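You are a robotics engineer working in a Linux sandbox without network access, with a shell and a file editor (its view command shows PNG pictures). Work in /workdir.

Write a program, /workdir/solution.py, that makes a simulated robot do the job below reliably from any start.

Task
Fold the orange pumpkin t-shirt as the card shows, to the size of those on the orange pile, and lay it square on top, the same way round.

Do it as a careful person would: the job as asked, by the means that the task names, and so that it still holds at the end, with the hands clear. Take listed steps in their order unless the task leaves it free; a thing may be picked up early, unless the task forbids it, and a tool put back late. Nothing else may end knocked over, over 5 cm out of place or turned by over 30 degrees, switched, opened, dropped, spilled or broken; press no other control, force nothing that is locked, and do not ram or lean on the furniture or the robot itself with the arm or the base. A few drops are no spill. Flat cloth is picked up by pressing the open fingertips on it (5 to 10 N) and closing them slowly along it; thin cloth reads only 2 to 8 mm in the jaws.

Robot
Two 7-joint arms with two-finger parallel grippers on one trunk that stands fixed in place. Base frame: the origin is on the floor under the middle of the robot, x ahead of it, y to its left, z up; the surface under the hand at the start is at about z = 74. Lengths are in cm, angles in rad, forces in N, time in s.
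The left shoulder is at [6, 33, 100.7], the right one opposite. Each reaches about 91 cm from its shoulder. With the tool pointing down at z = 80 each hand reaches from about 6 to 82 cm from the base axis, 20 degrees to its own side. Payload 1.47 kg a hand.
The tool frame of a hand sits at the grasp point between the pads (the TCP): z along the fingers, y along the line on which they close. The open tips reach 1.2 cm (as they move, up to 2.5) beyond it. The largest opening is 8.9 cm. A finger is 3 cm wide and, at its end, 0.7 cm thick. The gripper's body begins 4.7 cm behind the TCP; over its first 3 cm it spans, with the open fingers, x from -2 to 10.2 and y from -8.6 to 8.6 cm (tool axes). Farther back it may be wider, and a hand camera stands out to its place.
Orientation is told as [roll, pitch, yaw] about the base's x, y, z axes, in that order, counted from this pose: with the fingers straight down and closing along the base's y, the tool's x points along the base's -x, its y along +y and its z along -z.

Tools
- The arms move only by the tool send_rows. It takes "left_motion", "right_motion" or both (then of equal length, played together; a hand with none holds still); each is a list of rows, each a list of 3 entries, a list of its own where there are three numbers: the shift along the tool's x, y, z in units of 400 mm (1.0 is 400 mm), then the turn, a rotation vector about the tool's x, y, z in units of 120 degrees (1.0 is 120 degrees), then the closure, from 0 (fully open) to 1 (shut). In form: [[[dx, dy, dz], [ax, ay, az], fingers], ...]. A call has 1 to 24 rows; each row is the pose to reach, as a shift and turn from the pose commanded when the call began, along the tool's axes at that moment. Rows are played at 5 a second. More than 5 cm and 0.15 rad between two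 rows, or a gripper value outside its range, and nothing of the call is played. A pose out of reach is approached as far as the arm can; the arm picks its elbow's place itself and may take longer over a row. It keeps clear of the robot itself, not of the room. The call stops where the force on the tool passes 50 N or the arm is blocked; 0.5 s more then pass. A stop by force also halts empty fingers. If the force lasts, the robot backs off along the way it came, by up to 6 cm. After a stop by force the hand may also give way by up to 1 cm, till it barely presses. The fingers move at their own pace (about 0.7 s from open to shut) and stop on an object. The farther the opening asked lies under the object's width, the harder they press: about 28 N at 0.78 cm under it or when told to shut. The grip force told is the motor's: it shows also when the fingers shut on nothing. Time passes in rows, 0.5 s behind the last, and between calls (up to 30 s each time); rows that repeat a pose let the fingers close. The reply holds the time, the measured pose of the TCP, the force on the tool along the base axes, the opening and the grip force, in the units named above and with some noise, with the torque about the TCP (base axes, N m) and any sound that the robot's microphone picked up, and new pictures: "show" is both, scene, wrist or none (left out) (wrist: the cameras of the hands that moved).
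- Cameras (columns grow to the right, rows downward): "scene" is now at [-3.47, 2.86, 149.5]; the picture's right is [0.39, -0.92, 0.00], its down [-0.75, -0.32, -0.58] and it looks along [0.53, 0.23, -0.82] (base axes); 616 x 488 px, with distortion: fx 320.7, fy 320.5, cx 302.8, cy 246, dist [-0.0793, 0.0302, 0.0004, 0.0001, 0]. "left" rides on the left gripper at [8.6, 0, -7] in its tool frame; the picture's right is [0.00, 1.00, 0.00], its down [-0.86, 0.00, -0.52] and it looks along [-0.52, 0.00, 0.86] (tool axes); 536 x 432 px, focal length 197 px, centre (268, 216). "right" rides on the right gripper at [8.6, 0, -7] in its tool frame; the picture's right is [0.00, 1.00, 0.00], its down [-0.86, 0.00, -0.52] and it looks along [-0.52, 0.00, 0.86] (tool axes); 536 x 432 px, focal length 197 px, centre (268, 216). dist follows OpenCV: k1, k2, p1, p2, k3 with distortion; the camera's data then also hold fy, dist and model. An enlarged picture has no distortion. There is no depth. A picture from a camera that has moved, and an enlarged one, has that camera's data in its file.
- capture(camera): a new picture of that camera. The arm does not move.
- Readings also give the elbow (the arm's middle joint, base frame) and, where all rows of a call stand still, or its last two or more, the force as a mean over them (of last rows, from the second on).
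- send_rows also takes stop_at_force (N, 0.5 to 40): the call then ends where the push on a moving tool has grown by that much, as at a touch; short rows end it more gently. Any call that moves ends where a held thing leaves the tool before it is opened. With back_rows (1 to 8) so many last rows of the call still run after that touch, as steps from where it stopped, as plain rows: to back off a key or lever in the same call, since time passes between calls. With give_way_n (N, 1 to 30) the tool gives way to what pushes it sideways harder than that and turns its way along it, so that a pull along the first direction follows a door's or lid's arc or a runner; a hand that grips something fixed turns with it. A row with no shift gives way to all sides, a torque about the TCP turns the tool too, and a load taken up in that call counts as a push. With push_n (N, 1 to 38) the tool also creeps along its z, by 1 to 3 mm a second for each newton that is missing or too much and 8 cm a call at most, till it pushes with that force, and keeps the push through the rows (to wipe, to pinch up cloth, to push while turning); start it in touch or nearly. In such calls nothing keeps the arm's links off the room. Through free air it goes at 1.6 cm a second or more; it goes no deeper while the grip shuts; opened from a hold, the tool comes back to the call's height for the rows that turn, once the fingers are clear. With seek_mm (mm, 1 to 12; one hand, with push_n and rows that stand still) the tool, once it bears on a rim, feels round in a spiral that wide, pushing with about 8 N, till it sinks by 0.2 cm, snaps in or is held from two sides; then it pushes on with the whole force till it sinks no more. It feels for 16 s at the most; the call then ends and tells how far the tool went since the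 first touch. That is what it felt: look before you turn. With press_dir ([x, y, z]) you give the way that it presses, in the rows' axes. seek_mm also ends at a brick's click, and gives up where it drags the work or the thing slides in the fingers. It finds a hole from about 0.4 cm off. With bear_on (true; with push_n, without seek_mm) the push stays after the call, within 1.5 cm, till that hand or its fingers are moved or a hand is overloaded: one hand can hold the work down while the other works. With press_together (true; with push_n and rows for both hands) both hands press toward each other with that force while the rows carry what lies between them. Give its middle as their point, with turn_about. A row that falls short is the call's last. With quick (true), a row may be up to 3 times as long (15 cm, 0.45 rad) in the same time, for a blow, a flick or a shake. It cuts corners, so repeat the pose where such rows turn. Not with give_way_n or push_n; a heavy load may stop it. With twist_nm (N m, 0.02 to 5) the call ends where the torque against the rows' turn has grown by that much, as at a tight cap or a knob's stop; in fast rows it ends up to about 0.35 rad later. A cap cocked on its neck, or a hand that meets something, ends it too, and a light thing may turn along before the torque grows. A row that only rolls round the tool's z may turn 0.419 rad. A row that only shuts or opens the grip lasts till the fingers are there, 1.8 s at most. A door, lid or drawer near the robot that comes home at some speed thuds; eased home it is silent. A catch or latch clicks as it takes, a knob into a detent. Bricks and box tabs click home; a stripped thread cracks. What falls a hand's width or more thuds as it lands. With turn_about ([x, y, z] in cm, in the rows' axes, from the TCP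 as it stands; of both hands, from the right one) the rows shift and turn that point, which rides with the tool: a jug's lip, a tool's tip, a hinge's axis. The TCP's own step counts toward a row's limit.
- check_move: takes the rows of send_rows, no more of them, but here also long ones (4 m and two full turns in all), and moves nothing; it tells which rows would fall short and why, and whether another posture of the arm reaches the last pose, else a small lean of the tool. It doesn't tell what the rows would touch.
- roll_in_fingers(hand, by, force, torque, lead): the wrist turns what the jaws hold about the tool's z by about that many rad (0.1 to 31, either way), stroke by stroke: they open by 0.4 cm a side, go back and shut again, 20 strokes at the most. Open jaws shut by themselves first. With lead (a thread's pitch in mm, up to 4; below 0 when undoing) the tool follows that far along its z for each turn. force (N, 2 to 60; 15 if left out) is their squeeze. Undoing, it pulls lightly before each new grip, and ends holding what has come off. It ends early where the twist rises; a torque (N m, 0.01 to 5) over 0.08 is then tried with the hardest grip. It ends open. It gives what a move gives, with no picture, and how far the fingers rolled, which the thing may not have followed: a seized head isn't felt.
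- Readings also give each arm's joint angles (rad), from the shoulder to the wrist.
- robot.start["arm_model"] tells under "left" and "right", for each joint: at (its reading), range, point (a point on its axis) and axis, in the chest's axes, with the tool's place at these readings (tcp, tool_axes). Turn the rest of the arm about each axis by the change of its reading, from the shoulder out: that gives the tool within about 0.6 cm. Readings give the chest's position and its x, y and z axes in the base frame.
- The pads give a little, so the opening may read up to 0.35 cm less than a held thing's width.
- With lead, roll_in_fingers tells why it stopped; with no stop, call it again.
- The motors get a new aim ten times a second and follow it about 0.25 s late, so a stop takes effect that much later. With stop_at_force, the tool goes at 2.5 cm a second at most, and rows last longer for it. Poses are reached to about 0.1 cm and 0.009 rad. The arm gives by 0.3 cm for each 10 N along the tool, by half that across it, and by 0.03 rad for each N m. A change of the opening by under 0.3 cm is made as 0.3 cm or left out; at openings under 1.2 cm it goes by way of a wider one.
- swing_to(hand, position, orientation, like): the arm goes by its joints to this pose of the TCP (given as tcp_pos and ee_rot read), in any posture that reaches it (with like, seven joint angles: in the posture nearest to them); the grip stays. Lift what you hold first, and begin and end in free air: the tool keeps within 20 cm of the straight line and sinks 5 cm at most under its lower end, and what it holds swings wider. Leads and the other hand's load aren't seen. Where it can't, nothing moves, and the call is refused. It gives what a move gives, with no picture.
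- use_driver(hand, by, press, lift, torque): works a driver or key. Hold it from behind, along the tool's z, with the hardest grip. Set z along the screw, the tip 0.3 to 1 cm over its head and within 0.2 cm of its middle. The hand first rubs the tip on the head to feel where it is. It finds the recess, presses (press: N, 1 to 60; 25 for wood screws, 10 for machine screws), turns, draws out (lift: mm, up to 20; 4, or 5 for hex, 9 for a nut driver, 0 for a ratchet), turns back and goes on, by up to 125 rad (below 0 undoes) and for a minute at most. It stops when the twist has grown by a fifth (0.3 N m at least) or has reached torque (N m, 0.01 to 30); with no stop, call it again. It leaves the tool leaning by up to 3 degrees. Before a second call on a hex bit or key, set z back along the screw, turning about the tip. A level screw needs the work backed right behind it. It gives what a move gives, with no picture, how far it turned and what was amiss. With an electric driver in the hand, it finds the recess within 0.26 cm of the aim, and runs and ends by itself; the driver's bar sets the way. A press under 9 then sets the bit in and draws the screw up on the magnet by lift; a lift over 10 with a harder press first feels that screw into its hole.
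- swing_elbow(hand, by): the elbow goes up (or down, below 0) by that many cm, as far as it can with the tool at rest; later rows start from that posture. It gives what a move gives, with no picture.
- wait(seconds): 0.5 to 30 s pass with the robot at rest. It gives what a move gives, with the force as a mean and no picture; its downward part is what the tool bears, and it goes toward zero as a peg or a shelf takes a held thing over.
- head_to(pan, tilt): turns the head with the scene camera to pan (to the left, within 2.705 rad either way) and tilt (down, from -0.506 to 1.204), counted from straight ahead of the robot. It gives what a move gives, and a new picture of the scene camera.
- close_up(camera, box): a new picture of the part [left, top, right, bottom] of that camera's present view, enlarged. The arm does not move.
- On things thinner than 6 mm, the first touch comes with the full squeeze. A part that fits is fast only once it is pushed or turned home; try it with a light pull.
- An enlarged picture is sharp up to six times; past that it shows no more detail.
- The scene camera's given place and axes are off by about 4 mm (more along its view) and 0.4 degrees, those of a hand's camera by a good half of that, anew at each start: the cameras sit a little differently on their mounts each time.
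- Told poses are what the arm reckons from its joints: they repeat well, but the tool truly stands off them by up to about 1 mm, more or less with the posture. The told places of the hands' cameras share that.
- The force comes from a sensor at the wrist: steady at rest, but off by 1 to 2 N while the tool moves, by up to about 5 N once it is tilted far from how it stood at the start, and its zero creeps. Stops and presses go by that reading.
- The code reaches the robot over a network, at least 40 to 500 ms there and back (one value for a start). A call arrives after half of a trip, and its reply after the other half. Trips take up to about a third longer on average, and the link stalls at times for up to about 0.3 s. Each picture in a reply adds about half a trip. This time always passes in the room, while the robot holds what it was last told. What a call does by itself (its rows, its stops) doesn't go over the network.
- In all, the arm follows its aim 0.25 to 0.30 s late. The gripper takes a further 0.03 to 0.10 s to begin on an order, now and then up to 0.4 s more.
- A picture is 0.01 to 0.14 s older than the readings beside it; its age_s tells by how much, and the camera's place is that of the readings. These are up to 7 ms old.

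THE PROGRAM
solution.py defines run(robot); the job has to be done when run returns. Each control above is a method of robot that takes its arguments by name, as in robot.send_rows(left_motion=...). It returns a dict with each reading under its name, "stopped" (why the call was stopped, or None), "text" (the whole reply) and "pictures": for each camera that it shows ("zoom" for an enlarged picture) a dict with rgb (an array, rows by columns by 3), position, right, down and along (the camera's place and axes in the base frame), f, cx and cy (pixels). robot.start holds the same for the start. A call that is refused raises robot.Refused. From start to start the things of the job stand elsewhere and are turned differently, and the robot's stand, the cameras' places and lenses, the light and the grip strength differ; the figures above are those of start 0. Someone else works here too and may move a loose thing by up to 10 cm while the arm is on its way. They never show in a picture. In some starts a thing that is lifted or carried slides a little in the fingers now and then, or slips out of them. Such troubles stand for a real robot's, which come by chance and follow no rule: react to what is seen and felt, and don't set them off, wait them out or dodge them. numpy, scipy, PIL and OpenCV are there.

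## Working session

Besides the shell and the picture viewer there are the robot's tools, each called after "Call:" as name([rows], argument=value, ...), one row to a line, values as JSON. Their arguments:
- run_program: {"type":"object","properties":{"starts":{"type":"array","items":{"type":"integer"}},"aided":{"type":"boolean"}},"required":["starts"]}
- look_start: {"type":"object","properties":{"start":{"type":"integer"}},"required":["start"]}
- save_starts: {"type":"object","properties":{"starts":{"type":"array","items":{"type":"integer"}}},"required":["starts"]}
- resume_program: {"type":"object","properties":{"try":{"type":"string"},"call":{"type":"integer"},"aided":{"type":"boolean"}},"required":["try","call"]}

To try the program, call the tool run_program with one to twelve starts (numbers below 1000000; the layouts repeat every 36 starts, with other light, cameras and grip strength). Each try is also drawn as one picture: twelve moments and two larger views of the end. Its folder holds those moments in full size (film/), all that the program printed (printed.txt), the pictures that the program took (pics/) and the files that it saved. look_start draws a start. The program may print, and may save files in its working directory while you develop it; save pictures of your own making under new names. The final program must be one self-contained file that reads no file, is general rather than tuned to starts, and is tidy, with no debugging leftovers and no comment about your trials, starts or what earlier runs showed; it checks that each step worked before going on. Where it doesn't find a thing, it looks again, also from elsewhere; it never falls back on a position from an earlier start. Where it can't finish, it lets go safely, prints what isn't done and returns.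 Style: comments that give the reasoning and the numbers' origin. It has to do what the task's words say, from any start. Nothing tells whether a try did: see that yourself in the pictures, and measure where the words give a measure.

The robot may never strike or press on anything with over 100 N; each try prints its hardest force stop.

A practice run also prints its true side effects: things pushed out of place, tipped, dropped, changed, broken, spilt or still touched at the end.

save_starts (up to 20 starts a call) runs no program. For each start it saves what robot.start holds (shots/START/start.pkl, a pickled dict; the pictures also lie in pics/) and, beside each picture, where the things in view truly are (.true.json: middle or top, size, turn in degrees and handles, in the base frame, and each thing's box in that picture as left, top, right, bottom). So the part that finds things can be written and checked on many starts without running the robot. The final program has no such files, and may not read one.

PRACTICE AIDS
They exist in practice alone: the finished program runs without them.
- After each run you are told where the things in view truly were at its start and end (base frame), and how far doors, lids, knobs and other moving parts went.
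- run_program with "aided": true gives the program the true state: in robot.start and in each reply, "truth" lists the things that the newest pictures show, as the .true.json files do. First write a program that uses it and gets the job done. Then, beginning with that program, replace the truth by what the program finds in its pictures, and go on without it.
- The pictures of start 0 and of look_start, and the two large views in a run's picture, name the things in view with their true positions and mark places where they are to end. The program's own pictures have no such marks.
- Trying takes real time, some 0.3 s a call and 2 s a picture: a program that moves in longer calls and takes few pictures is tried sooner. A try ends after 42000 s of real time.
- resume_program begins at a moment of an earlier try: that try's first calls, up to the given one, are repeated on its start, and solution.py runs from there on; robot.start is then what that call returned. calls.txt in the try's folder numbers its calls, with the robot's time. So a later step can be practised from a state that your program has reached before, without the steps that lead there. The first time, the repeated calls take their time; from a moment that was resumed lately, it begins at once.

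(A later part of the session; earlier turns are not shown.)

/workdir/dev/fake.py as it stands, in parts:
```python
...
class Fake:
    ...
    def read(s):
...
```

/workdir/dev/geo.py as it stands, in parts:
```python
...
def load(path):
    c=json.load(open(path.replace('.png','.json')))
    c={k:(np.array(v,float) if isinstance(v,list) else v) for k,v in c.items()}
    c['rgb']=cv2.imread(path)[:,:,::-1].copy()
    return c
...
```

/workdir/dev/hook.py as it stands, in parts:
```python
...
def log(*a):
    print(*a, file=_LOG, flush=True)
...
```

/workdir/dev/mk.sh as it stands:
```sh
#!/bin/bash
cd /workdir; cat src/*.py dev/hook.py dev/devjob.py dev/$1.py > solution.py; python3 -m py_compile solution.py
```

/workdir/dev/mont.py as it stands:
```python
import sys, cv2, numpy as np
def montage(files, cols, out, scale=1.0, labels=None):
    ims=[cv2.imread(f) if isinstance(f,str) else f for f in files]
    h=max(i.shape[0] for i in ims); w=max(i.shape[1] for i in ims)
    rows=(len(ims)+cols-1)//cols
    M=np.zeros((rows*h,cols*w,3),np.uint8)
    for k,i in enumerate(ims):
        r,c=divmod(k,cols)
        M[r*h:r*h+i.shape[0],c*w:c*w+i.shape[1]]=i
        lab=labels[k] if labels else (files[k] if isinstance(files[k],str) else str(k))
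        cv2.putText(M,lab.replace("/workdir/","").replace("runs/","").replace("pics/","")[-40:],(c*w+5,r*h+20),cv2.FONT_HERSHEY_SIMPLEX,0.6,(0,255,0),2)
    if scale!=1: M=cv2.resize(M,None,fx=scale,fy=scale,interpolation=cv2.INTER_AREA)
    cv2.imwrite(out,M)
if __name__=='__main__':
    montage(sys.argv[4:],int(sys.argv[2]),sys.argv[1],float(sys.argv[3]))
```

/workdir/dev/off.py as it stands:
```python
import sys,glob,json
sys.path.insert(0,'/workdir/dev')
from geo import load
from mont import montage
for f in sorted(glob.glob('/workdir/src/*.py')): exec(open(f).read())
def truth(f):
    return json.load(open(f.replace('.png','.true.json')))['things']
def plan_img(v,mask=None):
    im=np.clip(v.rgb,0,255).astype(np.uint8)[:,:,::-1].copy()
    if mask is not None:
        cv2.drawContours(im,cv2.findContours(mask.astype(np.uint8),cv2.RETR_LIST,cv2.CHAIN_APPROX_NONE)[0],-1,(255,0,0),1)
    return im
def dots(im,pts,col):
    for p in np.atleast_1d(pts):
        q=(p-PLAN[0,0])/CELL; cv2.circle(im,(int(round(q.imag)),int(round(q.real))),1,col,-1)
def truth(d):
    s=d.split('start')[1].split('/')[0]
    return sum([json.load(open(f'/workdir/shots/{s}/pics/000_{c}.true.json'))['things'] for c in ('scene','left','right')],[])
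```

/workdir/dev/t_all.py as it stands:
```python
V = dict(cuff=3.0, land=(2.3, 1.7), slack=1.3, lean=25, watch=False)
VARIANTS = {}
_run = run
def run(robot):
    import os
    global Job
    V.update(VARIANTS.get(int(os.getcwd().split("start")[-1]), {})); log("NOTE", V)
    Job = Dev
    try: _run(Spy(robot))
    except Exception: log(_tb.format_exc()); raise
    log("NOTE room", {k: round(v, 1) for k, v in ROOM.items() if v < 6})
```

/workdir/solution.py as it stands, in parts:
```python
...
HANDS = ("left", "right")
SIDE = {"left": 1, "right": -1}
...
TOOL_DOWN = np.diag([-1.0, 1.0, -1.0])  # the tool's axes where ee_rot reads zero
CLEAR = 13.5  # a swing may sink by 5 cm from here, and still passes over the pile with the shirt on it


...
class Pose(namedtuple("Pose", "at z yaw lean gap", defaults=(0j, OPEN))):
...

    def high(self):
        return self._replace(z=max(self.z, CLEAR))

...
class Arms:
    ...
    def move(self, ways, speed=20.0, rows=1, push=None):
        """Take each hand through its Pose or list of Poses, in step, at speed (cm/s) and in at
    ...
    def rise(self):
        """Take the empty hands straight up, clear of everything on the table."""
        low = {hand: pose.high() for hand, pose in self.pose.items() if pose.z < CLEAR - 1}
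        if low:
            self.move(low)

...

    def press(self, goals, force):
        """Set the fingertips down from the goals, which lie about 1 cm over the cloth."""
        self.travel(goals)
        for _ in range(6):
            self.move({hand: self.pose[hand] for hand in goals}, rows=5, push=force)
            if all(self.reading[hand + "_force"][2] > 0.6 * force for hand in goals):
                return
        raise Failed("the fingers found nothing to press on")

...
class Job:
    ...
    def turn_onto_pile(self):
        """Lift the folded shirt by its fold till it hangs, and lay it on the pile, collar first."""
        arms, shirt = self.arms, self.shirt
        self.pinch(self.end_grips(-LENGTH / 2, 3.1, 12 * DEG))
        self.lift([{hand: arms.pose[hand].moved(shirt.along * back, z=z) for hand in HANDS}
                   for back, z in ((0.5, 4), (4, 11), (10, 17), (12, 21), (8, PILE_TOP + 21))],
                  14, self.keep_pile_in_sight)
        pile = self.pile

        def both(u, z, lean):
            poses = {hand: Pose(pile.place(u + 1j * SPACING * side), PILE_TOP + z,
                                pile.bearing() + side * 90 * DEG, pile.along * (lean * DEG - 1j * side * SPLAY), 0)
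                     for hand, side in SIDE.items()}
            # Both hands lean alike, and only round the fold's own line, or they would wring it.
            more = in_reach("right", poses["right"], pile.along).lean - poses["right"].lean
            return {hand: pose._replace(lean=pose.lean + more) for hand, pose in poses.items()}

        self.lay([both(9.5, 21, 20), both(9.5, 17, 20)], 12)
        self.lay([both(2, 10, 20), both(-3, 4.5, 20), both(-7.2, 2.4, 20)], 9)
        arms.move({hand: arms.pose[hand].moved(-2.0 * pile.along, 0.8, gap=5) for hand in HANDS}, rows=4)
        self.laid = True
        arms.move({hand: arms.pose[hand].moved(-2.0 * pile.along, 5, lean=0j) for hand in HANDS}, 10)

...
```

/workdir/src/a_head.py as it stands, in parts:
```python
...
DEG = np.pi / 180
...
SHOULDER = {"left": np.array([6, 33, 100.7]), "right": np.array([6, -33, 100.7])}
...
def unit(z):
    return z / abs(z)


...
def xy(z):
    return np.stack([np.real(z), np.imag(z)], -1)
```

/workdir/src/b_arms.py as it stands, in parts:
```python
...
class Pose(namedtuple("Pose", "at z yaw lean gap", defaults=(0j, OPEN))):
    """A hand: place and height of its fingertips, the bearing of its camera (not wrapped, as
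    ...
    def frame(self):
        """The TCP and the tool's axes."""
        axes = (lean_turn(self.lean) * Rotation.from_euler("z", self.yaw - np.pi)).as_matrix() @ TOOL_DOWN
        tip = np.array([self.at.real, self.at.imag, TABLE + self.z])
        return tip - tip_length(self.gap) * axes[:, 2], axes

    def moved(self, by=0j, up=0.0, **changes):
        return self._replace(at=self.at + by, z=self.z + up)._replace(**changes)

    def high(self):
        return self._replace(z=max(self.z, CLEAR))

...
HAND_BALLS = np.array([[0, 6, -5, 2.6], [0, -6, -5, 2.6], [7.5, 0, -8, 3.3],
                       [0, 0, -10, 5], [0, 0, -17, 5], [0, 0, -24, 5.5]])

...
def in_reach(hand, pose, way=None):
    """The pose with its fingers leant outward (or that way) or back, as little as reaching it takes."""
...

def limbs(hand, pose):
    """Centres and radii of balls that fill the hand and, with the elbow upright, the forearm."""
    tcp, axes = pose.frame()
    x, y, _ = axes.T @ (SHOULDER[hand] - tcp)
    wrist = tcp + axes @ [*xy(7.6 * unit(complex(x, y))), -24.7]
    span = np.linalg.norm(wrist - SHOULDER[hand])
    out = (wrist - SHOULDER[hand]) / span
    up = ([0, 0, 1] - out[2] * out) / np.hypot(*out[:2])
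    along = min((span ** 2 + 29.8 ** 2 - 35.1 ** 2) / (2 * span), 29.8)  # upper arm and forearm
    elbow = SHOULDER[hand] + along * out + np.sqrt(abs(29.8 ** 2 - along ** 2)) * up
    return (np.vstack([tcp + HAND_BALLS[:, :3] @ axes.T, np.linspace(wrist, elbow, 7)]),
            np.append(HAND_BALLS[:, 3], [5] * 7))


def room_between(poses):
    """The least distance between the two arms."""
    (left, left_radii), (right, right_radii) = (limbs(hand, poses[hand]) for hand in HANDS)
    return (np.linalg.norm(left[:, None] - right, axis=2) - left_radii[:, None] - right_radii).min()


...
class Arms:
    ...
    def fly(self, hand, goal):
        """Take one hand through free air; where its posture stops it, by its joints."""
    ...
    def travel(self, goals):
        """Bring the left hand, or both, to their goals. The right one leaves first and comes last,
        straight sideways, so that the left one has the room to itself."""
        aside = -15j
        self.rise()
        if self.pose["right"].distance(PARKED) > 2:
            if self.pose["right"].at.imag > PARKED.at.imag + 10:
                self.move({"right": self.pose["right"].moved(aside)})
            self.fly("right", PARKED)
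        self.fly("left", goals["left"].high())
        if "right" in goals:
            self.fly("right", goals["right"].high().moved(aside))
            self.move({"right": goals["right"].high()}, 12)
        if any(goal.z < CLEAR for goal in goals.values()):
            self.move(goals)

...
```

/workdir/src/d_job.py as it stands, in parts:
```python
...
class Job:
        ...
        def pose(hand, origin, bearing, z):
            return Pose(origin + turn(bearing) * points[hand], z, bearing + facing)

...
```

```bash
cd /workdir && cat > dev/clear.py <<'E'
# least room between the arms from logged joint angles
exec(open('/workdir/dev/off.py').read())
import pickle,re
AM=pickle.load(open('/workdir/shots/0/start.pkl','rb'))['arm_model']
def fk(h,q):
    m=AM[h]; R=np.eye(3); t=np.zeros(3); pts=[]; axs=[]
    for p,a,q0,qi in zip(m['point'],m['axis'],m['at'],q):
        p=R@p+t; a=R@a; pts.append(p); axs.append(a); Q=Rotation.from_rotvec(a*(qi-q0)).as_matrix(); R=Q@R; t=Q@(t-p)+p
    o=np.array([0,0,100.7])
    return np.array(pts)+o,np.array(axs),R@m['tcp']+t+o,R@np.array(m['tool_axes']).T
def balls(h,q):
    P,A,tcp,ax=fk(h,q); w=P[4]
    return np.vstack([tcp+HAND_BALLS[:,:3]@ax.T,np.linspace(w,w+34.25*A[4],7)]),np.append(HAND_BALLS[:,3],[5]*7)
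def room(q):
    (l,a),(r,b)=balls('left',q['l']),balls('right',q['r']); d=np.linalg.norm(l[:,None]-r,axis=2)-a[:,None]-b
    return d.min(),np.unravel_index(d.argmin(),d.shape)
if __name__=='__main__':
  for d in sys.argv[2:]:
    print(d); q={}
    for blk in re.split(r'\n(?=\S)',open(d+'/log.txt').read()):
        m=re.findall(r'\n +([lr]) (\[.*?\]) F.* q(\[.*?\])',blk)
        for h,p,v in m: q[h]=eval(v); q[h+'p']=p
        if m and len(q)==4:
            r,i=room(q)
            if r<float(sys.argv[1]): print('  ',blk.split(' t=')[0][:45],round(r,1),list(map(int,i)),q['lp'],q['rp'],'q3',q['l'][2],q['r'][2])
E
python3 dev/clear.py 3 runs/032*; grep -A2 -E "flip/pinch" runs/032_start55/log.txt | cut -c1-130
```

```text
runs/032_start37
   6 send_rows flip/pinch/press_on/press/travel 0.4 [10, 9] [69.9, 13.6, 89.9] [43.0, 20.4, 90.0] q3 0.9 0.3
   14 send_rows flip/let_go -0.1 [0, 12] [35.8, 37.6, 79.5] [34.4, 10.1, 79.4] q3 1.0 0.5
   21 send_rows fold_side/pinch/press_on/press/t -2.3 [0, 12] [39.0, 35.3, 89.9] [36.7, 9.6, 90.0] q3 -0.1 0.5
   27 send_rows fold_side/lay -2.2 [0, 12] [60.8, 28.0, 78.7] [46.0, 6.2, 77.7] q3 0.0 0.6
   28 send_rows fold_side/let_go 1.6 [0, 12] [61.3, 27.3, 78.6] [46.7, 5.9, 77.7] q3 0.0 0.5
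   29 send_rows fold_side/let_go -0.8 [0, 12] [63.7, 24.3, 79.1] [50.5, 4.5, 78.2] q3 0.0 0.5
   30 send_rows fold_side/see_shirt/see_shirt/lo -7.8 [5, 11] [63.7, 24.3, 89.6] [50.4, 4.5, 89.6] q3 0.0 0.6
   35 send_rows draw_near/slide/press_on/press/t -7.0 [3, 12] [57.9, 32.3, 88.8] [48.5, 9.1, 88.8] q3 -0.2 0.7
   36 send_rows draw_near/slide/press_on/press/t -1.8 [3, 12] [57.9, 32.4, 76.6] [48.5, 9.2, 76.5] q3 -0.1 0.6
   37 send_rows draw_near/slide/press_on/press -1.8 [3, 12] [57.9, 32.3, 75.8] [48.5, 9.2, 75.6] q3 -0.1 0.6
   38 send_rows draw_near/slide/press_on/press -1.8 [3, 12] [58.0, 32.4, 75.6] [48.5, 9.2, 75.6] q3 -0.1 0.6
   40 send_rows draw_near/slide 0.9 [0, 12] [47.7, 34.9, 75.6] [45.0, 10.1, 75.5] q3 -0.2 0.6
   46 send_rows fold_side/pinch/press_on/press/t -0.2 [0, 12] [69.8, 28.9, 90.1] [60.5, 4.5, 90.2] q3 -0.0 0.6
   47 send_rows fold_side/pinch/press_on/press/t -4.2 [0, 12] [69.9, 29.1, 77.9] [60.5, 4.5, 77.8] q3 -0.0 0.6
   48 send_rows fold_side/pinch/press_on/press -4.2 [0, 12] [70.0, 29.0, 76.7] [60.6, 4.7, 76.7] q3 -0.0 0.6
   50 send_rows fold_side/pinch -5.0 [0, 12] [68.8, 29.8, 76.7] [59.5, 4.8, 76.7] q3 -0.0 0.6
   51 send_rows fold_side/lift 1.3 [3, 12] [66.2, 30.2, 82.0] [58.2, 4.8, 78.3] q3 -0.1 0.6
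   60 send_rows turn_strip/slide/press_on/press/ 0.9 [1, 12] [49.7, 33.6, 88.7] [47.6, 8.7, 88.8] q3 -0.3 0.5
   61 send_rows turn_strip/slide/press_on/press/ -2.6 [2, 11] [49.7, 33.6, 76.4] [47.6, 8.6, 76.4] q3 -0.3 0.4
   62 send_rows turn_strip/slide/press_on/press -2.6 [2, 11] [49.7, 33.6, 75.8] [47.6, 8.7, 75.7] q3 -0.3 0.4
   66 send_rows turn_strip/slide/see_shirt/see_s 0.7 [0, 3] [41.0, -0.5, 101.0] [49.6, -10.1, 93.6] q3 -0.4 0.9
   67 swing_to turn_strip/slide/see_shirt/see_sh -1.2 [4, 6] [37.5, -4.2, 101.1] [46.9, -16.1, 95.4] q3 -0.3 0.4
   69 send_rows see_shirt/see_shirt/look/travel -0.9 [0, 1] [37.6, -2.8, 103.1] [45.4, -15.5, 96.1] q3 -0.3 0.4
   79 send_rows fold_hem/pinch/press_on/press/tr 2.2 [4, 9] [69.2, 13.1, 77.8] [69.4, 0.8, 77.8] q3 0.4 -0.2
   80 send_rows fold_hem/pinch/press_on/press 1.7 [4, 9] [69.3, 13.0, 76.8] [69.5, 0.9, 76.9] q3 0.4 -0.2
   87 send_rows fold_hem/see_shirt/see_shirt/loo 0.2 [0, 11] [36.0, 12.5, 89.7] [36.1, 0.4, 89.5] q3 0.6 -0.3
   88 send_rows fold_hem/see_shirt/see_shirt/loo -2.0 [0, 12] [44.4, 0.0, 111.0] [35.0, -24.0, 94.8] q3 0.8 -0.7
   89 wait fold_hem/see_shirt/see_shirt/look/set -2.0 [0, 12] [44.4, 0.0, 111.0] [35.0, -24.0, 94.8] q3 0.8 -0.7
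   112 send_rows turn_onto_pile/lay 1.6 [4, 9] [58.6, 32.5, 97.0] [58.4, 20.2, 97.0] q3 -0.2 -0.8
   113 send_rows turn_onto_pile/lay -2.3 [0, 12] [41.9, 32.6, 82.5] [41.7, 20.4, 82.4] q3 -0.2 -0.9
   114 send_rows turn_onto_pile 0.3 [0, 11] [40.0, 32.7, 83.0] [39.8, 20.4, 83.0] q3 -0.1 -0.9
   115 send_rows turn_onto_pile -2.2 [4, 9] [38.7, 32.5, 88.1] [38.5, 20.6, 88.1] q3 0.0 -0.8
   116 send_rows see_pile/see_pile/look/travel -2.5 [4, 9] [38.7, 32.5, 89.5] [38.5, 20.6, 89.4] q3 0.0 -0.8
   122 send_rows push_home/travel -4.5 [5, 12] [49.3, 11.7, 88.6] [34.9, -24.0, 94.9] q3 0.2 -0.9
   123 send_rows push_home/travel 0.8 [5, 12] [49.2, 11.6, 76.0] [34.9, -24.0, 94.9] q3 0.2 -0.9
runs/032_start41
   6 send_rows flip/pinch/press_on/press/travel 0.9 [9, 5] [62.5, 18.4, 90.0] [35.9, 25.5, 90.0] q3 0.4 0.5
   8 send_rows flip/pinch/press_on/press 2.6 [9, 5] [62.6, 18.4, 76.6] [35.9, 25.6, 76.6] q3 0.3 0.4
   13 send_rows flip/let_go -0.4 [0, 12] [34.4, 41.6, 79.0] [33.0, 14.2, 79.1] q3 0.2 0.6
   14 send_rows flip/let_go -0.3 [3, 12] [30.7, 43.0, 79.5] [29.3, 15.6, 79.6] q3 0.1 0.6
   15 send_rows flip/see_shirt/see_shirt/look/tr 0.7 [0, 12] [30.6, 43.0, 89.7] [29.3, 15.5, 89.6] q3 0.1 0.7
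   20 send_rows fold_side/pinch/press_on/press/t -6.1 [3, 12] [33.6, 40.8, 90.0] [31.2, 14.8, 90.1] q3 0.3 0.7
   21 send_rows fold_side/pinch/press_on/press/t 1.8 [1, 12] [33.5, 40.8, 77.7] [31.1, 14.9, 77.7] q3 0.3 0.6
   22 send_rows fold_side/pinch/press_on/press 0.8 [1, 12] [33.8, 40.8, 76.6] [31.1, 15.1, 76.7] q3 0.3 0.6
   26 send_rows fold_side/lay -3.5 [0, 12] [55.3, 33.4, 77.9] [40.4, 11.4, 77.7] q3 0.5 0.7
   27 send_rows fold_side/let_go -4.4 [3, 12] [55.9, 32.8, 77.8] [41.1, 11.1, 77.8] q3 0.5 0.7
   28 send_rows fold_side/let_go -5.6 [3, 12] [58.3, 29.7, 78.3] [44.9, 9.6, 78.3] q3 0.4 0.7
   29 send_rows fold_side/see_shirt/see_shirt/lo -7.4 [5, 11] [58.3, 29.6, 89.7] [44.8, 9.6, 89.6] q3 0.5 0.8
   34 send_rows draw_near/slide/press_on/press/t -5.6 [4, 12] [52.4, 38.0, 88.8] [42.8, 14.8, 88.9] q3 0.2 0.9
   35 send_rows draw_near/slide/press_on/press/t -3.2 [3, 12] [52.4, 38.0, 76.5] [42.7, 14.9, 76.6] q3 0.2 0.8
   36 send_rows draw_near/slide/press_on/press -3.2 [3, 12] [52.4, 38.0, 75.7] [42.8, 14.8, 75.8] q3 0.2 0.8
   37 send_rows draw_near/slide/press_on/press 1.5 [0, 12] [52.4, 38.0, 75.6] [42.7, 14.8, 75.6] q3 0.2 0.7
   39 send_rows draw_near/slide 1.6 [3, 12] [42.5, 40.4, 75.6] [39.9, 15.4, 75.5] q3 0.2 0.8
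   40 send_rows draw_near/slide/see_shirt/see_sh -8.6 [3, 12] [42.4, 40.4, 88.7] [39.9, 15.5, 88.6] q3 0.2 0.9
   45 send_rows fold_side/pinch/press_on/press/t -2.3 [3, 12] [64.6, 33.8, 90.0] [55.4, 9.9, 90.1] q3 0.4 0.8
   46 send_rows fold_side/pinch/press_on/press/t -3.3 [4, 12] [64.6, 34.0, 77.8] [55.5, 9.8, 77.9] q3 0.3 0.8
   47 send_rows fold_side/pinch/press_on/press 0.9 [0, 12] [64.8, 34.0, 76.6] [55.6, 9.9, 76.7] q3 0.3 0.7
   49 send_rows fold_side/pinch -1.3 [0, 12] [63.6, 35.0, 76.7] [54.6, 10.1, 76.7] q3 0.3 0.7
   50 send_rows fold_side/lift -0.8 [0, 12] [61.1, 35.2, 81.8] [53.2, 10.1, 78.6] q3 0.3 0.7
   52 send_rows fold_side/let_go 2.9 [1, 12] [40.7, 36.8, 78.4] [43.9, 11.0, 77.6] q3 0.3 0.6
   54 send_rows fold_side/see_shirt/see_shirt/lo 1.7 [1, 12] [37.1, 35.1, 89.5] [39.9, 11.3, 89.3] q3 0.3 0.8
   59 send_rows turn_strip/slide/press_on/press/ -3.6 [3, 12] [44.5, 39.0, 88.6] [42.2, 14.2, 88.8] q3 -0.2 0.7
   60 send_rows turn_strip/slide/press_on/press/ -0.1 [2, 11] [44.4, 39.0, 76.4] [42.1, 14.2, 76.4] q3 -0.2 0.6
   61 send_rows turn_strip/slide/press_on/press 2.4 [2, 11] [44.5, 39.0, 75.8] [42.1, 14.2, 75.7] q3 -0.2 0.5
   62 send_rows turn_strip/slide/press_on/press 2.4 [2, 11] [44.5, 39.0, 75.8] [42.1, 14.2, 75.7] q3 -0.2 0.5
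   70 send_rows fold_hem/pinch/press_on/press/tr 2.7 [3, 3] [63.9, 18.7, 90.0] [63.9, 6.3, 89.9] q3 0.0 2.1
   71 swing_to fold_hem/pinch/press_on/press/tra 1.6 [5, 9] [63.8, 18.7, 90.0] [63.9, 6.3, 89.9] q3 0.0 0.0
   72 send_rows fold_hem/pinch/press_on/press/tr 0.2 [0, 11] [63.9, 18.7, 77.8] [64.0, 6.3, 77.8] q3 0.0 0.0
   73 send_rows fold_hem/pinch/press_on/press 1.9 [5, 9] [64.0, 18.6, 76.9] [64.0, 6.6, 76.9] q3 0.0 0.0
   75 send_rows fold_hem/pinch 2.9 [0, 11] [62.7, 18.5, 76.9] [62.8, 6.6, 76.9] q3 0.0 0.0
   76 send_rows fold_hem/lift 3.0 [4, 9] [51.2, 18.5, 92.1] [51.2, 6.3, 91.9] q3 -0.0 -0.1
   77 send_rows fold_hem/lay -0.7 [0, 11] [35.4, 18.1, 79.3] [35.5, 6.0, 79.2] q3 0.1 0.0
   78 send_rows fold_hem/let_go -0.7 [0, 11] [34.7, 18.2, 79.3] [34.7, 6.1, 79.3] q3 0.1 0.0
   79 send_rows fold_hem/let_go -0.2 [0, 11] [30.6, 18.1, 79.9] [30.7, 6.0, 79.8] q3 0.1 0.1
   80 send_rows fold_hem/see_shirt/see_shirt/loo -2.3 [0, 11] [30.6, 18.1, 89.6] [30.7, 6.0, 89.6] q3 0.1 0.1
   99 send_rows turn_onto_pile/pinch/press_on/pr 1.0 [5, 9] [49.4, 19.0, 89.9] [49.7, 6.6, 89.9] q3 -0.5 -0.4
   101 send_rows turn_onto_pile/pinch/press_on/p -0.4 [3, 3] [49.3, 18.9, 76.9] [49.7, 6.7, 76.9] q3 -0.4 -0.4
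   103 send_rows turn_onto_pile/pinch -1.4 [4, 9] [47.7, 18.8, 77.3] [48.0, 6.9, 77.3] q3 -0.4 -0.3
   106 send_rows turn_onto_pile/lay -3.1 [0, 11] [57.6, 39.1, 96.8] [57.6, 26.9, 96.6] q3 -1.0 -0.6
   107 send_rows turn_onto_pile/lay -4.3 [0, 12] [41.6, 39.0, 82.6] [41.6, 26.8, 82.4] q3 -0.9 -0.4
   108 send_rows turn_onto_pile 0.8 [0, 11] [39.7, 39.0, 83.2] [39.7, 26.7, 82.9] q3 -0.8 -0.4
   109 send_rows turn_onto_pile -0.6 [4, 9] [38.5, 38.9, 88.3] [38.5, 26.9, 88.0] q3 -0.7 -0.3
   110 send_rows see_pile/see_pile/look/travel -2.2 [4, 9] [38.5, 38.9, 89.6] [38.4, 26.9, 89.4] q3 -0.6 -0.3
runs/032_start53
   6 send_rows flip/pinch/press_on/press/travel 0.9 [9, 5] [56.5, 8.4, 89.8] [29.9, 15.7, 89.9] q3 0.4 0.5
   11 send_rows flip/lift 2.0 [0, 12] [70.5, 25.4, 118.7] [66.8, -1.7, 116.1] q3 0.2 0.3
   15 send_rows flip/see_shirt/see_shirt/look/tr 1.7 [0, 12] [26.7, 32.7, 89.8] [25.3, 5.1, 89.8] q3 0.1 0.6
   29 send_rows fold_side/let_go 2.1 [0, 12] [55.0, 19.2, 79.2] [41.9, -1.0, 78.4] q3 0.4 0.5
   30 send_rows fold_side/see_shirt/see_shirt/lo 1.0 [0, 12] [54.9, 19.2, 89.8] [41.8, -1.0, 89.6] q3 0.4 0.5
   35 send_rows draw_near/slide/press_on/press/t -3.5 [3, 12] [49.2, 26.9, 88.7] [40.0, 3.7, 88.7] q3 0.2 0.7
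   36 send_rows draw_near/slide/press_on/press/t 1.8 [0, 12] [49.3, 27.0, 76.4] [40.0, 3.8, 76.4] q3 0.2 0.6
   37 send_rows draw_near/slide/press_on/press 1.8 [3, 11] [49.2, 26.9, 75.8] [40.0, 3.7, 75.7] q3 0.2 0.6
   38 send_rows draw_near/slide/press_on/press 1.8 [3, 11] [49.2, 26.9, 75.8] [40.0, 3.7, 75.6] q3 0.2 0.6
   41 send_rows draw_near/slide/see_shirt/see_sh 2.4 [0, 12] [38.5, 30.0, 88.6] [35.8, 5.1, 88.7] q3 0.1 0.8
   46 send_rows fold_side/pinch/press_on/press/t -0.8 [0, 12] [60.6, 23.8, 89.9] [51.0, -0.6, 90.1] q3 0.3 0.6
   67 send_rows turn_strip/slide/see_shirt/see_s 1.7 [0, 4] [34.2, -4.4, 102.9] [42.1, -15.7, 94.0] q3 0.0 0.9
   76 send_rows fold_hem/pinch/press_on/press/tr 2.1 [4, 10] [60.4, 8.0, 90.2] [60.9, -5.4, 91.3] q3 -0.1 0.7
   77 swing_to fold_hem/pinch/press_on/press/tra -0.5 [4, 9] [60.6, 7.4, 90.0] [60.9, -5.4, 91.3] q3 0.1 0.7
   78 swing_to fold_hem/pinch/press_on/press/tra -2.0 [3, 3] [60.6, 7.4, 90.0] [60.4, -4.9, 90.0] q3 0.1 -0.0
   79 send_rows fold_hem/pinch/press_on/press/tr -0.9 [4, 9] [60.7, 7.2, 77.9] [60.4, -5.0, 77.8] q3 0.1 -0.0
   80 send_rows fold_hem/pinch/press_on/press -0.9 [4, 9] [60.8, 7.2, 76.9] [60.6, -4.9, 77.0] q3 0.1 -0.0
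   82 send_rows fold_hem/pinch -1.7 [3, 9] [59.5, 7.1, 76.9] [59.2, -4.9, 77.0] q3 0.1 -0.0
   85 send_rows fold_hem/let_go -0.9 [3, 10] [31.4, 7.5, 79.4] [31.2, -4.6, 79.4] q3 0.2 0.1
   86 send_rows fold_hem/let_go 1.5 [0, 11] [27.4, 7.6, 79.9] [27.2, -4.5, 79.9] q3 0.2 0.1
   87 send_rows fold_hem/see_shirt/see_shirt/loo -2.3 [0, 11] [27.4, 7.6, 89.6] [27.2, -4.5, 89.7] q3 0.2 0.1
   106 send_rows turn_onto_pile/pinch/press_on/p 2.5 [3, 3] [46.6, 8.3, 90.0] [46.0, -4.1, 89.8] q3 -0.1 -0.6
   111 send_rows turn_onto_pile/lift 1.6 [5, 9] [36.6, 8.2, 101.3] [36.1, -4.1, 101.3] q3 -0.0 -0.5
   113 send_rows turn_onto_pile/lay -3.2 [0, 11] [56.4, 28.6, 97.2] [56.5, 16.3, 97.2] q3 -0.3 -0.5
   114 send_rows turn_onto_pile/lay -4.0 [0, 11] [39.8, 28.5, 82.6] [39.9, 16.2, 82.6] q3 -0.2 -0.5
   115 send_rows turn_onto_pile 2.0 [0, 11] [37.9, 28.5, 83.2] [37.9, 16.2, 83.2] q3 -0.2 -0.6
   116 send_rows turn_onto_pile -5.5 [4, 9] [36.6, 28.4, 88.3] [36.6, 16.4, 88.4] q3 -0.2 -0.4
   117 send_rows see_pile/see_pile/look/travel -5.6 [3, 9] [36.6, 28.4, 89.6] [36.7, 16.4, 89.6] q3 -0.2 -0.4
   123 send_rows push_home/travel -1.0 [5, 12] [47.3, 7.7, 88.7] [35.0, -24.0, 95.0] q3 -0.1 -0.7
runs/032_start55
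   6 send_rows flip/pinch/press_on/press/travel 0.5 [8, 5] [66.8, 4.8, 90.0] [40.2, 11.7, 90.0] q3 0.5 0.4
   7 send_rows flip/pinch/press_on/press/travel 1.7 [9, 5] [66.8, 4.8, 77.8] [40.1, 11.7, 77.7] q3 0.4 0.4
   8 send_rows flip/pinch/press_on/press 1.2 [9, 5] [66.9, 4.7, 76.6] [40.2, 11.9, 76.6] q3 0.4 0.4
   11 send_rows flip/lift -0.4 [0, 12] [80.1, 25.6, 119.1] [76.1, -1.8, 116.4] q3 0.2 0.3
   15 send_rows flip/see_shirt/see_shirt/look/tr -1.0 [0, 12] [35.5, 32.8, 89.6] [34.3, 5.3, 89.7] q3 0.2 0.7
   20 send_rows fold_side/pinch/press_on/press/t 2.7 [0, 12] [38.2, 30.6, 89.9] [35.8, 4.3, 89.9] q3 0.3 0.6
   26 send_rows fold_side/lay -0.8 [0, 12] [60.4, 22.6, 77.9] [44.1, 0.9, 77.9] q3 0.4 0.6
   27 send_rows fold_side/let_go 0.3 [0, 12] [60.8, 22.0, 77.9] [44.8, 0.6, 77.9] q3 0.4 0.6
   28 send_rows fold_side/let_go -0.9 [0, 12] [63.3, 18.8, 78.4] [48.5, -1.0, 78.3] q3 0.3 0.6
   29 send_rows fold_side/see_shirt/see_shirt/lo -4.1 [3, 11] [63.2, 18.8, 89.7] [48.5, -0.9, 89.6] q3 0.4 0.7
   34 send_rows draw_near/slide/press_on/press/t -3.2 [3, 12] [57.2, 27.5, 88.8] [47.3, 4.6, 88.7] q3 0.2 0.8
   35 send_rows draw_near/slide/press_on/press/t -1.0 [3, 12] [57.4, 27.4, 76.4] [47.3, 4.5, 76.5] q3 0.2 0.7
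   36 send_rows draw_near/slide/press_on/press -1.0 [3, 12] [57.4, 27.4, 75.7] [47.3, 4.6, 75.7] q3 0.2 0.7
   37 send_rows draw_near/slide/press_on/press 0.6 [3, 12] [57.4, 27.4, 75.6] [47.2, 4.6, 75.7] q3 0.2 0.7
   39 send_rows draw_near/slide 2.3 [0, 12] [47.5, 30.2, 75.6] [45.0, 5.4, 75.6] q3 0.2 0.7
   40 send_rows draw_near/slide/see_shirt/see_sh -1.9 [0, 12] [47.3, 30.2, 88.7] [44.9, 5.3, 88.6] q3 0.2 0.9
   46 send_rows fold_side/pinch/press_on/press/t -3.6 [3, 12] [69.7, 23.5, 77.8] [60.8, -0.7, 77.8] q3 0.3 0.7
   47 send_rows fold_side/pinch/press_on/press -3.0 [4, 12] [69.8, 23.5, 76.6] [60.9, -0.6, 76.7] q3 0.3 0.7
   49 send_rows fold_side/pinch -4.2 [3, 12] [68.6, 24.4, 76.7] [59.7, -0.4, 76.7] q3 0.3 0.7
   50 send_rows fold_side/lift -0.8 [0, 12] [66.0, 24.8, 81.9] [58.4, -0.4, 78.8] q3 0.3 0.7
   54 send_rows fold_side/see_shirt/see_shirt/lo 0.8 [3, 11] [41.8, 24.3, 89.5] [44.6, 0.8, 89.4] q3 0.2 0.7
   60 send_rows turn_strip/slide/press_on/press/ 0.0 [2, 11] [49.5, 28.5, 76.5] [47.2, 3.7, 76.4] q3 -0.0 0.5
   61 send_rows turn_strip/slide/press_on/press 0.0 [2, 11] [49.5, 28.5, 75.8] [47.3, 3.7, 75.7] q3 0.0 0.5
   65 send_rows turn_strip/slide/see_shirt/see_s -1.7 [0, 3] [41.5, -4.8, 101.5] [48.9, -13.6, 93.8] q3 -0.1 1.2
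   76 send_rows fold_hem/lift 1.2 [4, 9] [56.3, 7.8, 92.0] [56.6, -4.4, 92.0] q3 0.4 -0.4
   77 send_rows fold_hem/lay -1.8 [0, 11] [40.6, 7.8, 79.3] [41.0, -4.3, 79.3] q3 0.5 -0.3
   80 send_rows fold_hem/see_shirt/see_shirt/loo 0.8 [0, 11] [35.7, 7.8, 89.6] [36.1, -4.3, 89.5] q3 0.5 -0.3
   81 send_rows fold_hem/see_shirt/see_shirt/loo -2.3 [0, 12] [44.3, -4.8, 111.0] [35.0, -24.0, 94.8] q3 0.6 -0.7
   82 wait fold_hem/see_shirt/see_shirt/look/set -2.3 [0, 12] [44.3, -4.8, 111.0] [35.0, -24.0, 94.8] q3 0.6 -0.7
   99 send_rows turn_onto_pile/pinch/press_on/pr -0.4 [3, 3] [54.3, 8.3, 89.8] [54.6, -4.0, 89.8] q3 0.2 -0.8
   107 send_rows turn_onto_pile/lay -0.9 [0, 11] [41.9, 28.2, 82.5] [41.8, 15.9, 82.5] q3 -0.0 -0.9
   108 send_rows turn_onto_pile -1.3 [0, 11] [40.0, 28.2, 83.1] [39.9, 15.9, 83.1] q3 0.0 -0.9
   110 send_rows see_pile/see_pile/look/travel -3.0 [4, 9] [38.7, 28.1, 89.5] [38.6, 16.1, 89.6] q3 0.1 -0.9
   116 send_rows push_home/travel -5.1 [5, 12] [49.4, 7.2, 88.7] [34.9, -24.0, 95.0] q3 0.2 -0.9
6 send_rows flip/pinch/press_on/press/travel t=13.9 w=9
     l [66.8, 4.8, 90.0] F[0.3, -0.2, -0.2] g3.93 q[0.2, 0.8, 0.5, 1.1, -0.3, 1.3, 0.6]
     r [40.2, 11.7, 90.0] F[-0.1, 0.0, -0.3] g3.93 q[0.5, 0.4, 0.4, 1.8, -0.2, 1.0, 1.0]
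7 send_rows flip/pinch/press_on/press/travel t=15.8 w=10
     l [66.8, 4.8, 77.8] F[-0.2, -0.2, -0.4] g3.93 q[0.2, 1.0, 0.4, 1.2, -0.4, 1.0, 0.7]
     r [40.1, 11.7, 77.7] F[0.1, -0.2, 0.2] g3.93 q[0.6, 0.6, 0.4, 1.8, -0.3, 0.8, 1.1]
8 send_rows flip/pinch/press_on/press t=17.7 w=24
     l [66.9, 4.7, 76.6] F[-1.5, 0.0, 6.1] g3.96 q[0.2, 1.0, 0.4, 1.2, -0.4, 1.0, 0.7]
     r [40.2, 11.9, 76.6] F[-0.7, -0.1, 5.9] g3.96 q[0.6, 0.6, 0.4, 1.8, -0.3, 0.7, 1.1]
9 capture flip/pinch/press_on/picture t=None w=31
     TRUTH [[[58.0, 26.2, 74.2], 74.8, [[36.8, 40.3, 74.2], [38.2, 10.4, 74.3], [69.2, 3.7, 74.1], [67.0, 49.7, 74.3]], [76.0, 27.
strays 0.45
10 send_rows flip/pinch t=20.7 w=85
     l [66.9, 6.3, 76.7] F[0.3, -1.5, 7.0] g0.44 q[0.2, 0.9, 0.4, 1.3, -0.4, 1.0, 0.6]
     r [40.3, 13.5, 76.7] F[0.0, -2.2, 8.6] g0.4 q[0.6, 0.7, 0.4, 1.8, -0.3, 0.8, 1.1]
```

```bash
cd /workdir && cat > dev/ed.py <<'E'
def sub(f,a,b):
    s=open(f).read(); assert s.count(a)==1,(f,a,s.count(a)); open(f,'w').write(s.replace(a,b))
def between(f,a,b,new):
    s=open(f).read(); i=s.index(a); j=s.index(b,i) if b else len(s); open(f,'w').write(s[:i]+new+s[j:])
A,B,C,D,E=('/workdir/src/'+n+'.py' for n in ('a_head','b_arms','c_eyes','d_job','e_run'))
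E
python3 - <<'X'
exec(open('/workdir/dev/ed.py').read())
between(B,'def limbs(','def room_between','''def limbs(hand, pose):
    """Centres and radii of balls that fill the hand and, with the elbow upright, the forearm."""
    tcp, axes = pose.frame()
    x, y, _ = axes.T @ (SHOULDER[hand] - tcp)
    wrist = tcp + axes @ [*xy(7.6 * unit(complex(x, y))), -24.7]
    back = SHOULDER[hand] - wrist
    span = np.linalg.norm(back)
    # The elbow lies 29.8 cm from the shoulder and 35.1 cm from the wrist; the forearm runs over it.
    slope = (np.arcsin(back[2] / span) + 13 * DEG
             + np.arccos(min(1.0, (span ** 2 + 35.1 ** 2 - 29.8 ** 2) / (2 * 35.1 * span))))
    forearm = 34 * np.array([*xy(unit(complex(*back[:2])) * np.cos(slope)), np.sin(slope)])
    return (np.vstack([tcp + HAND_BALLS[:, :3] @ axes.T, np.linspace(wrist, wrist + forearm, 8)]),
            np.append(HAND_BALLS[:, 3], [4.5] * 8))


''')
sub(B,'[0, 0, -17, 5], [0, 0, -24, 5.5]]','[0, 0, -17, 4.5], [0, 0, -24, 4.5]]')
sub(B,'''        self.fly("left", goals["left"].high())
        if "right" in goals:
''','''        if "right" not in goals:
            self.fly("left", goals["left"].high())
        else:
            self.fly("left", goals["left"].high().moved(up=6))  # its forearm may lie over the right hand's way
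''')
f='/workdir/dev/clear.py'
sub(f,'w+34.25*A[4],7)]),np.append(HAND_BALLS[:,3],[5]*7)','w+34.25*A[4]*np.sign(A[4]@(P[3]-w)),8)]),np.append(HAND_BALLS[:,3],[4.5]*8)')
sub(f,"print(d); q={}","q={}; best={}")
between(f,"            if r<float",None,'''            k=(blk.split()[2].split('/')+[''])[0]+('L' if 'look' in blk.split()[2] else '')
            if r<best.get(k,(float(sys.argv[1]),))[0]: best[k]=(round(float(r),1),int(blk.split()[0]))
    print(d,best)
''')
X
python3 dev/clear.py 5 runs/032*
python3 - <<'X'
exec(open('/workdir/dev/off.py').read())
out=[]
for s in range(20):
    t=[x for x in truth(f'start{s}') if x['name'].startswith('orange pump')][0]
    c=[complex(*p[:2]) for p in t['own_corners']]; o=(c[0]+c[1])/2; a=unit(complex(*t['neck'][:2])-o)
    r=[]
    for lean in (0,10):
        r.append(round(float(room_between({'left':in_reach('left',Pose(o+a*(28.3-22j),0,np.angle(a),0j,4)),'right':in_reach('right',Pose(o+a*(2-14j),0,np.angle(a),a*lean*DEG,4))})),1))
    out.append((s,round(np.angle(a)/DEG),*r))
print(out)
X
```

```text
runs/032_start37 {'flip': (2.9, 6), 'turn_stripL': (-0.9, 67), 'see_shirtL': (-0.9, 69), 'fold_hem': (2.5, 80), 'turn_onto_pile': (1.4, 115), 'see_pileL': (2.5, 116)}
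runs/032_start41 {'flip': (2.7, 6), 'fold_hem': (2.7, 70), 'fold_hemL': (2.2, 80), 'turn_onto_pile': (-0.4, 103), 'see_pileL': (1.7, 110)}
runs/032_start53 {'flip': (2.2, 6), 'draw_near': (3.9, 38), 'fold_sideL': (4.3, 55), 'turn_stripL': (2.2, 67), 'fold_hem': (-2.0, 78), 'fold_hemL': (2.7, 87), 'turn_onto_pile': (-0.5, 116), 'see_pileL': (0.1, 117)}
runs/032_start55 {'flip': (2.1, 6), 'fold_sideL': (3.5, 54), 'turn_stripL': (-1.7, 65), 'fold_hem': (0.7, 77), 'fold_hemL': (4.6, 80), 'turn_onto_pile': (-0.4, 99), 'see_pileL': (-0.5, 110)}
[(0, 2, 5.7, 9.4), (1, 3, 3.1, 6.1), (2, 3, 6.3, 10.0), (3, 7, 5.6, 9.3), (4, 5, 3.9, 7.3), (5, 2, 6.1, 9.6), (6, 2, 3.8, 7.0), (7, 9, 5.7, 9.4), (8, 3, 7.0, 10.7), (9, 3, 5.7, 9.4), (10, 7, 7.0, 10.7), (11, 3, 6.4, 10.0), (12, 4, 6.0, 9.6), (13, 3, 4.6, 8.1), (14, 5, 6.0, 9.7), (15, 2, 4.9, 8.6), (16, 2, 4.8, 8.5), (17, 2, 7.5, 11.3), (18, 8, 5.7, 9.5), (19, 3, 3.6, 6.9)]
```

```bash
cd /workdir && python3 - <<'X'
exec(open('/workdir/dev/ed.py').read())
sub(D,'''arms.pose[hand].moved(-2.0 * pile.along, 5, lean=0j) for hand in HANDS}, 10)''','''arms.pose[hand].moved((2j * side - 2) * pile.along, 5, lean=0j)
                   for hand, side in SIDE.items()}, 10)''')
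X
dev/mk.sh t_all; for a in "24.6 -10 41+64j" "34.6 -10 64+68j" "24.6 0 42+76j" "34.6 0 55+76j"; do python3 dev/fake.py solution.py $a 2>&1 | uniq -c | cut -c1-330; done
```

```text
      1 The stack measures 16.0 x 18.4 cm; its edges are within -0.4 cm of the pile's.
      1 {'flip/travel': 5.7, 'flip': 4.4, 'fold_hem/travel': 3.7, 'fold_hem': 3.7, 'fold_hem/look/travel': 3.7, 'look/travel': 6.0, 'turn_onto_pile/travel': 3.7, 'turn_onto_pile': 3.6}
      1 t 275 pile (41+64j) shirt None roll {'left': [-1.55, 2.88], 'right': [-2.55, 2.64]} {'flipl': 0, 'flipr': 0, 'fold_sidel': 0, 'fold_sider': 0, 'fold_heml': 4, 'fold_hemr': 4, 'turn_onto_pilel': 13, 'turn_onto_piler': 13} unused []
      1 The stack measures 16.0 x 18.4 cm; its edges are within -0.4 cm of the pile's.
      1 {'flip/travel': 2.5, 'flip': 2.2, 'turn_strip/look/travel': 4.7, 'fold_hem/travel': 3.7, 'fold_hem': 3.7, 'fold_hem/look/travel': 3.7, 'look/travel': 6.0, 'turn_onto_pile/travel': 3.7, 'turn_onto_pile': 3.6}
      1 t 275 pile (64.8+67.7j) shirt None roll {'left': [-1.58, 2.88], 'right': [-2.55, 2.64]} {'flipl': 0, 'flipr': 0, 'fold_sidel': 0, 'fold_sider': 0, 'fold_heml': 4, 'fold_hemr': 4, 'turn_onto_pilel': 13, 'turn_onto_piler': 13} unused []
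      1 The stack measures 16.0 x 18.4 cm; its edges are within -0.4 cm of the pile's.
      1 {'flip/travel': 5.7, 'flip': 2.2, 'fold_hem/travel': 3.7, 'fold_hem': 3.7, 'fold_hem/look/travel': 3.7, 'turn_onto_pile/travel': 3.7, 'turn_onto_pile': 3.6}
      1 t 278 pile (42+76j) shirt None roll {'left': [-1.85, 2.88], 'right': [-2.55, 2.71]} {'flipl': 0, 'flipr': 0, 'fold_sidel': 0, 'fold_sider': 0, 'fold_heml': 4, 'fold_hemr': 4, 'turn_onto_pilel': 13, 'turn_onto_piler': 13} unused []
      1 The stack measures 16.0 x 18.4 cm; its edges are within -0.4 cm of the pile's.
      1 {'flip/travel': 3.4, 'flip': 2.6, 'fold_hem/travel': 4.6, 'fold_hem': 4.5, 'fold_hem/look/travel': 4.5, 'turn_onto_pile/travel': 3.7, 'turn_onto_pile': 3.6}
      1 t 277 pile (55+76j) shirt None roll {'left': [-1.81, 2.88], 'right': [-2.55, 2.71]} {'flipl': 0, 'flipr': 0, 'fold_sidel': 0, 'fold_sider': 0, 'fold_heml': 4, 'fold_hemr': 10, 'turn_onto_pilel': 13, 'turn_onto_piler': 13} unused []
```

```bash
cd /workdir && python3 - <<'X'
exec(open('/workdir/dev/ed.py').read())
sub(A,'CLEAR = 13.5  # a swing may sink by 5 cm from here, and still passes over the pile with the shirt on it\n','''# Travelling heights. A swing may sink by 5 cm and still passes over the stack; the left hand keeps
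# higher, as its forearm at times lies over the right one's wrist.
CLEAR = {"left": 19.0, "right": 13.5}
''')
sub(B,'''    def high(self):
        return self._replace(z=max(self.z, CLEAR))''','''    def high(self, hand):
        return self._replace(z=max(self.z, CLEAR[hand]))''')
sub(B,'{hand: pose.high() for hand, pose in self.pose.items() if pose.z < CLEAR - 1}','{hand: pose.high(hand) for hand, pose in self.pose.items() if pose.z < CLEAR[hand] - 1}')
between(B,'        if "right" not in goals:','    def press(self','''        self.fly("left", goals["left"].high("left"))
        if "right" in goals:
            self.fly("right", goals["right"].high("right").moved(aside))
            self.move({"right": goals["right"].high("right")}, 12)
        if goals["left"].z < CLEAR["left"]:
            self.move(goals)

''')
sub('/workdir/dev/t_all.py','watch=False)\nVARIANTS = {}','''watch=True)
VARIANTS = {s: v for ss, v in (((36, 42), {}), ((38, 43), dict(lean=42)), ((39, 44), dict(cuff=2.2, slack=1.0, lean=42)), ((40, 45), dict(cuff=2.2, slack=1.0))) for s in ss}''')
X
dev/mk.sh t_all; sed 's/lean=25, watch/lean=42, watch/' solution.py > /tmp/s42.py; for a in "24.6 -10 41+64j flip:pinch:miss" "34.6 -10 64+68j flip:pinch:miss" "24.6 0 42+76j" "34.6 0 55+76j"; do python3 dev/fake.py /tmp/s42.py $a 2>&1 | uniq -c | cut -c1-200; done
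```

```text
      1 Looking again, as the right hand does not hold the shirt.
      1 The stack measures 16.0 x 18.4 cm; its edges are within -0.4 cm of the pile's.
      1 {'flip/travel': 5.5, 'flip': 4.4, 'look/travel': 5.5, 'turn_strip/look/travel': 5.8, 'fold_hem/travel': 3.7, 'fold_hem': 3.7, 'fold_hem/look/travel': 3.7, 'turn_onto_pile/travel': 3.7, 'turn_o
      1 t 302 pile (41+64j) shirt None roll {'left': [-1.55, 2.88], 'right': [-2.55, 2.64]} {'flipl': 0, 'flipr': 0, 'fold_sidel': 0, 'fold_sider': 0, 'fold_heml': 4, 'fold_hemr': 4, 'turn_onto_pilel'
      1 Looking again, as the right hand does not hold the shirt.
      1 The stack measures 16.0 x 18.4 cm; its edges are within -0.4 cm of the pile's.
      1 {'flip/travel': 2.2, 'flip': 2.3, '': 3.9, 'look/travel': 2.4, 'turn_strip/look/travel': 3.7, 'fold_hem/travel': 3.7, 'fold_hem': 3.7, 'fold_hem/look/travel': 3.7, 'turn_onto_pile/travel': 3.7
      1 t 302 pile (64.8+67.7j) shirt None roll {'left': [-1.58, 2.88], 'right': [-2.55, 2.64]} {'flipl': 0, 'flipr': 0, 'fold_sidel': 0, 'fold_sider': 0, 'fold_heml': 4, 'fold_hemr': 4, 'turn_onto_pi
      1 The stack measures 16.0 x 18.4 cm; its edges are within -0.4 cm of the pile's.
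      1 {'flip/travel': 5.4, 'flip': 2.2, 'fold_hem/travel': 3.7, 'fold_hem': 3.7, 'fold_hem/look/travel': 3.7, 'turn_onto_pile/travel': 3.7, 'turn_onto_pile': 3.6}
      1 t 282 pile (42+76j) shirt None roll {'left': [-1.85, 2.88], 'right': [-2.55, 2.71]} {'flipl': 0, 'flipr': 0, 'fold_sidel': 0, 'fold_sider': 0, 'fold_heml': 4, 'fold_hemr': 4, 'turn_onto_pilel'
      1 The stack measures 16.0 x 18.4 cm; its edges are within -0.4 cm of the pile's.
      1 {'flip/travel': 3.1, 'flip': 2.6, 'fold_hem/travel': 4.6, 'fold_hem': 4.5, 'fold_hem/look/travel': 4.5, 'turn_onto_pile/travel': 3.7, 'turn_onto_pile': 3.6}
      1 t 281 pile (55+76j) shirt None roll {'left': [-1.81, 2.88], 'right': [-2.55, 2.71]} {'flipl': 0, 'flipr': 0, 'fold_sidel': 0, 'fold_sider': 0, 'fold_heml': 4, 'fold_hemr': 10, 'turn_onto_pilel
```

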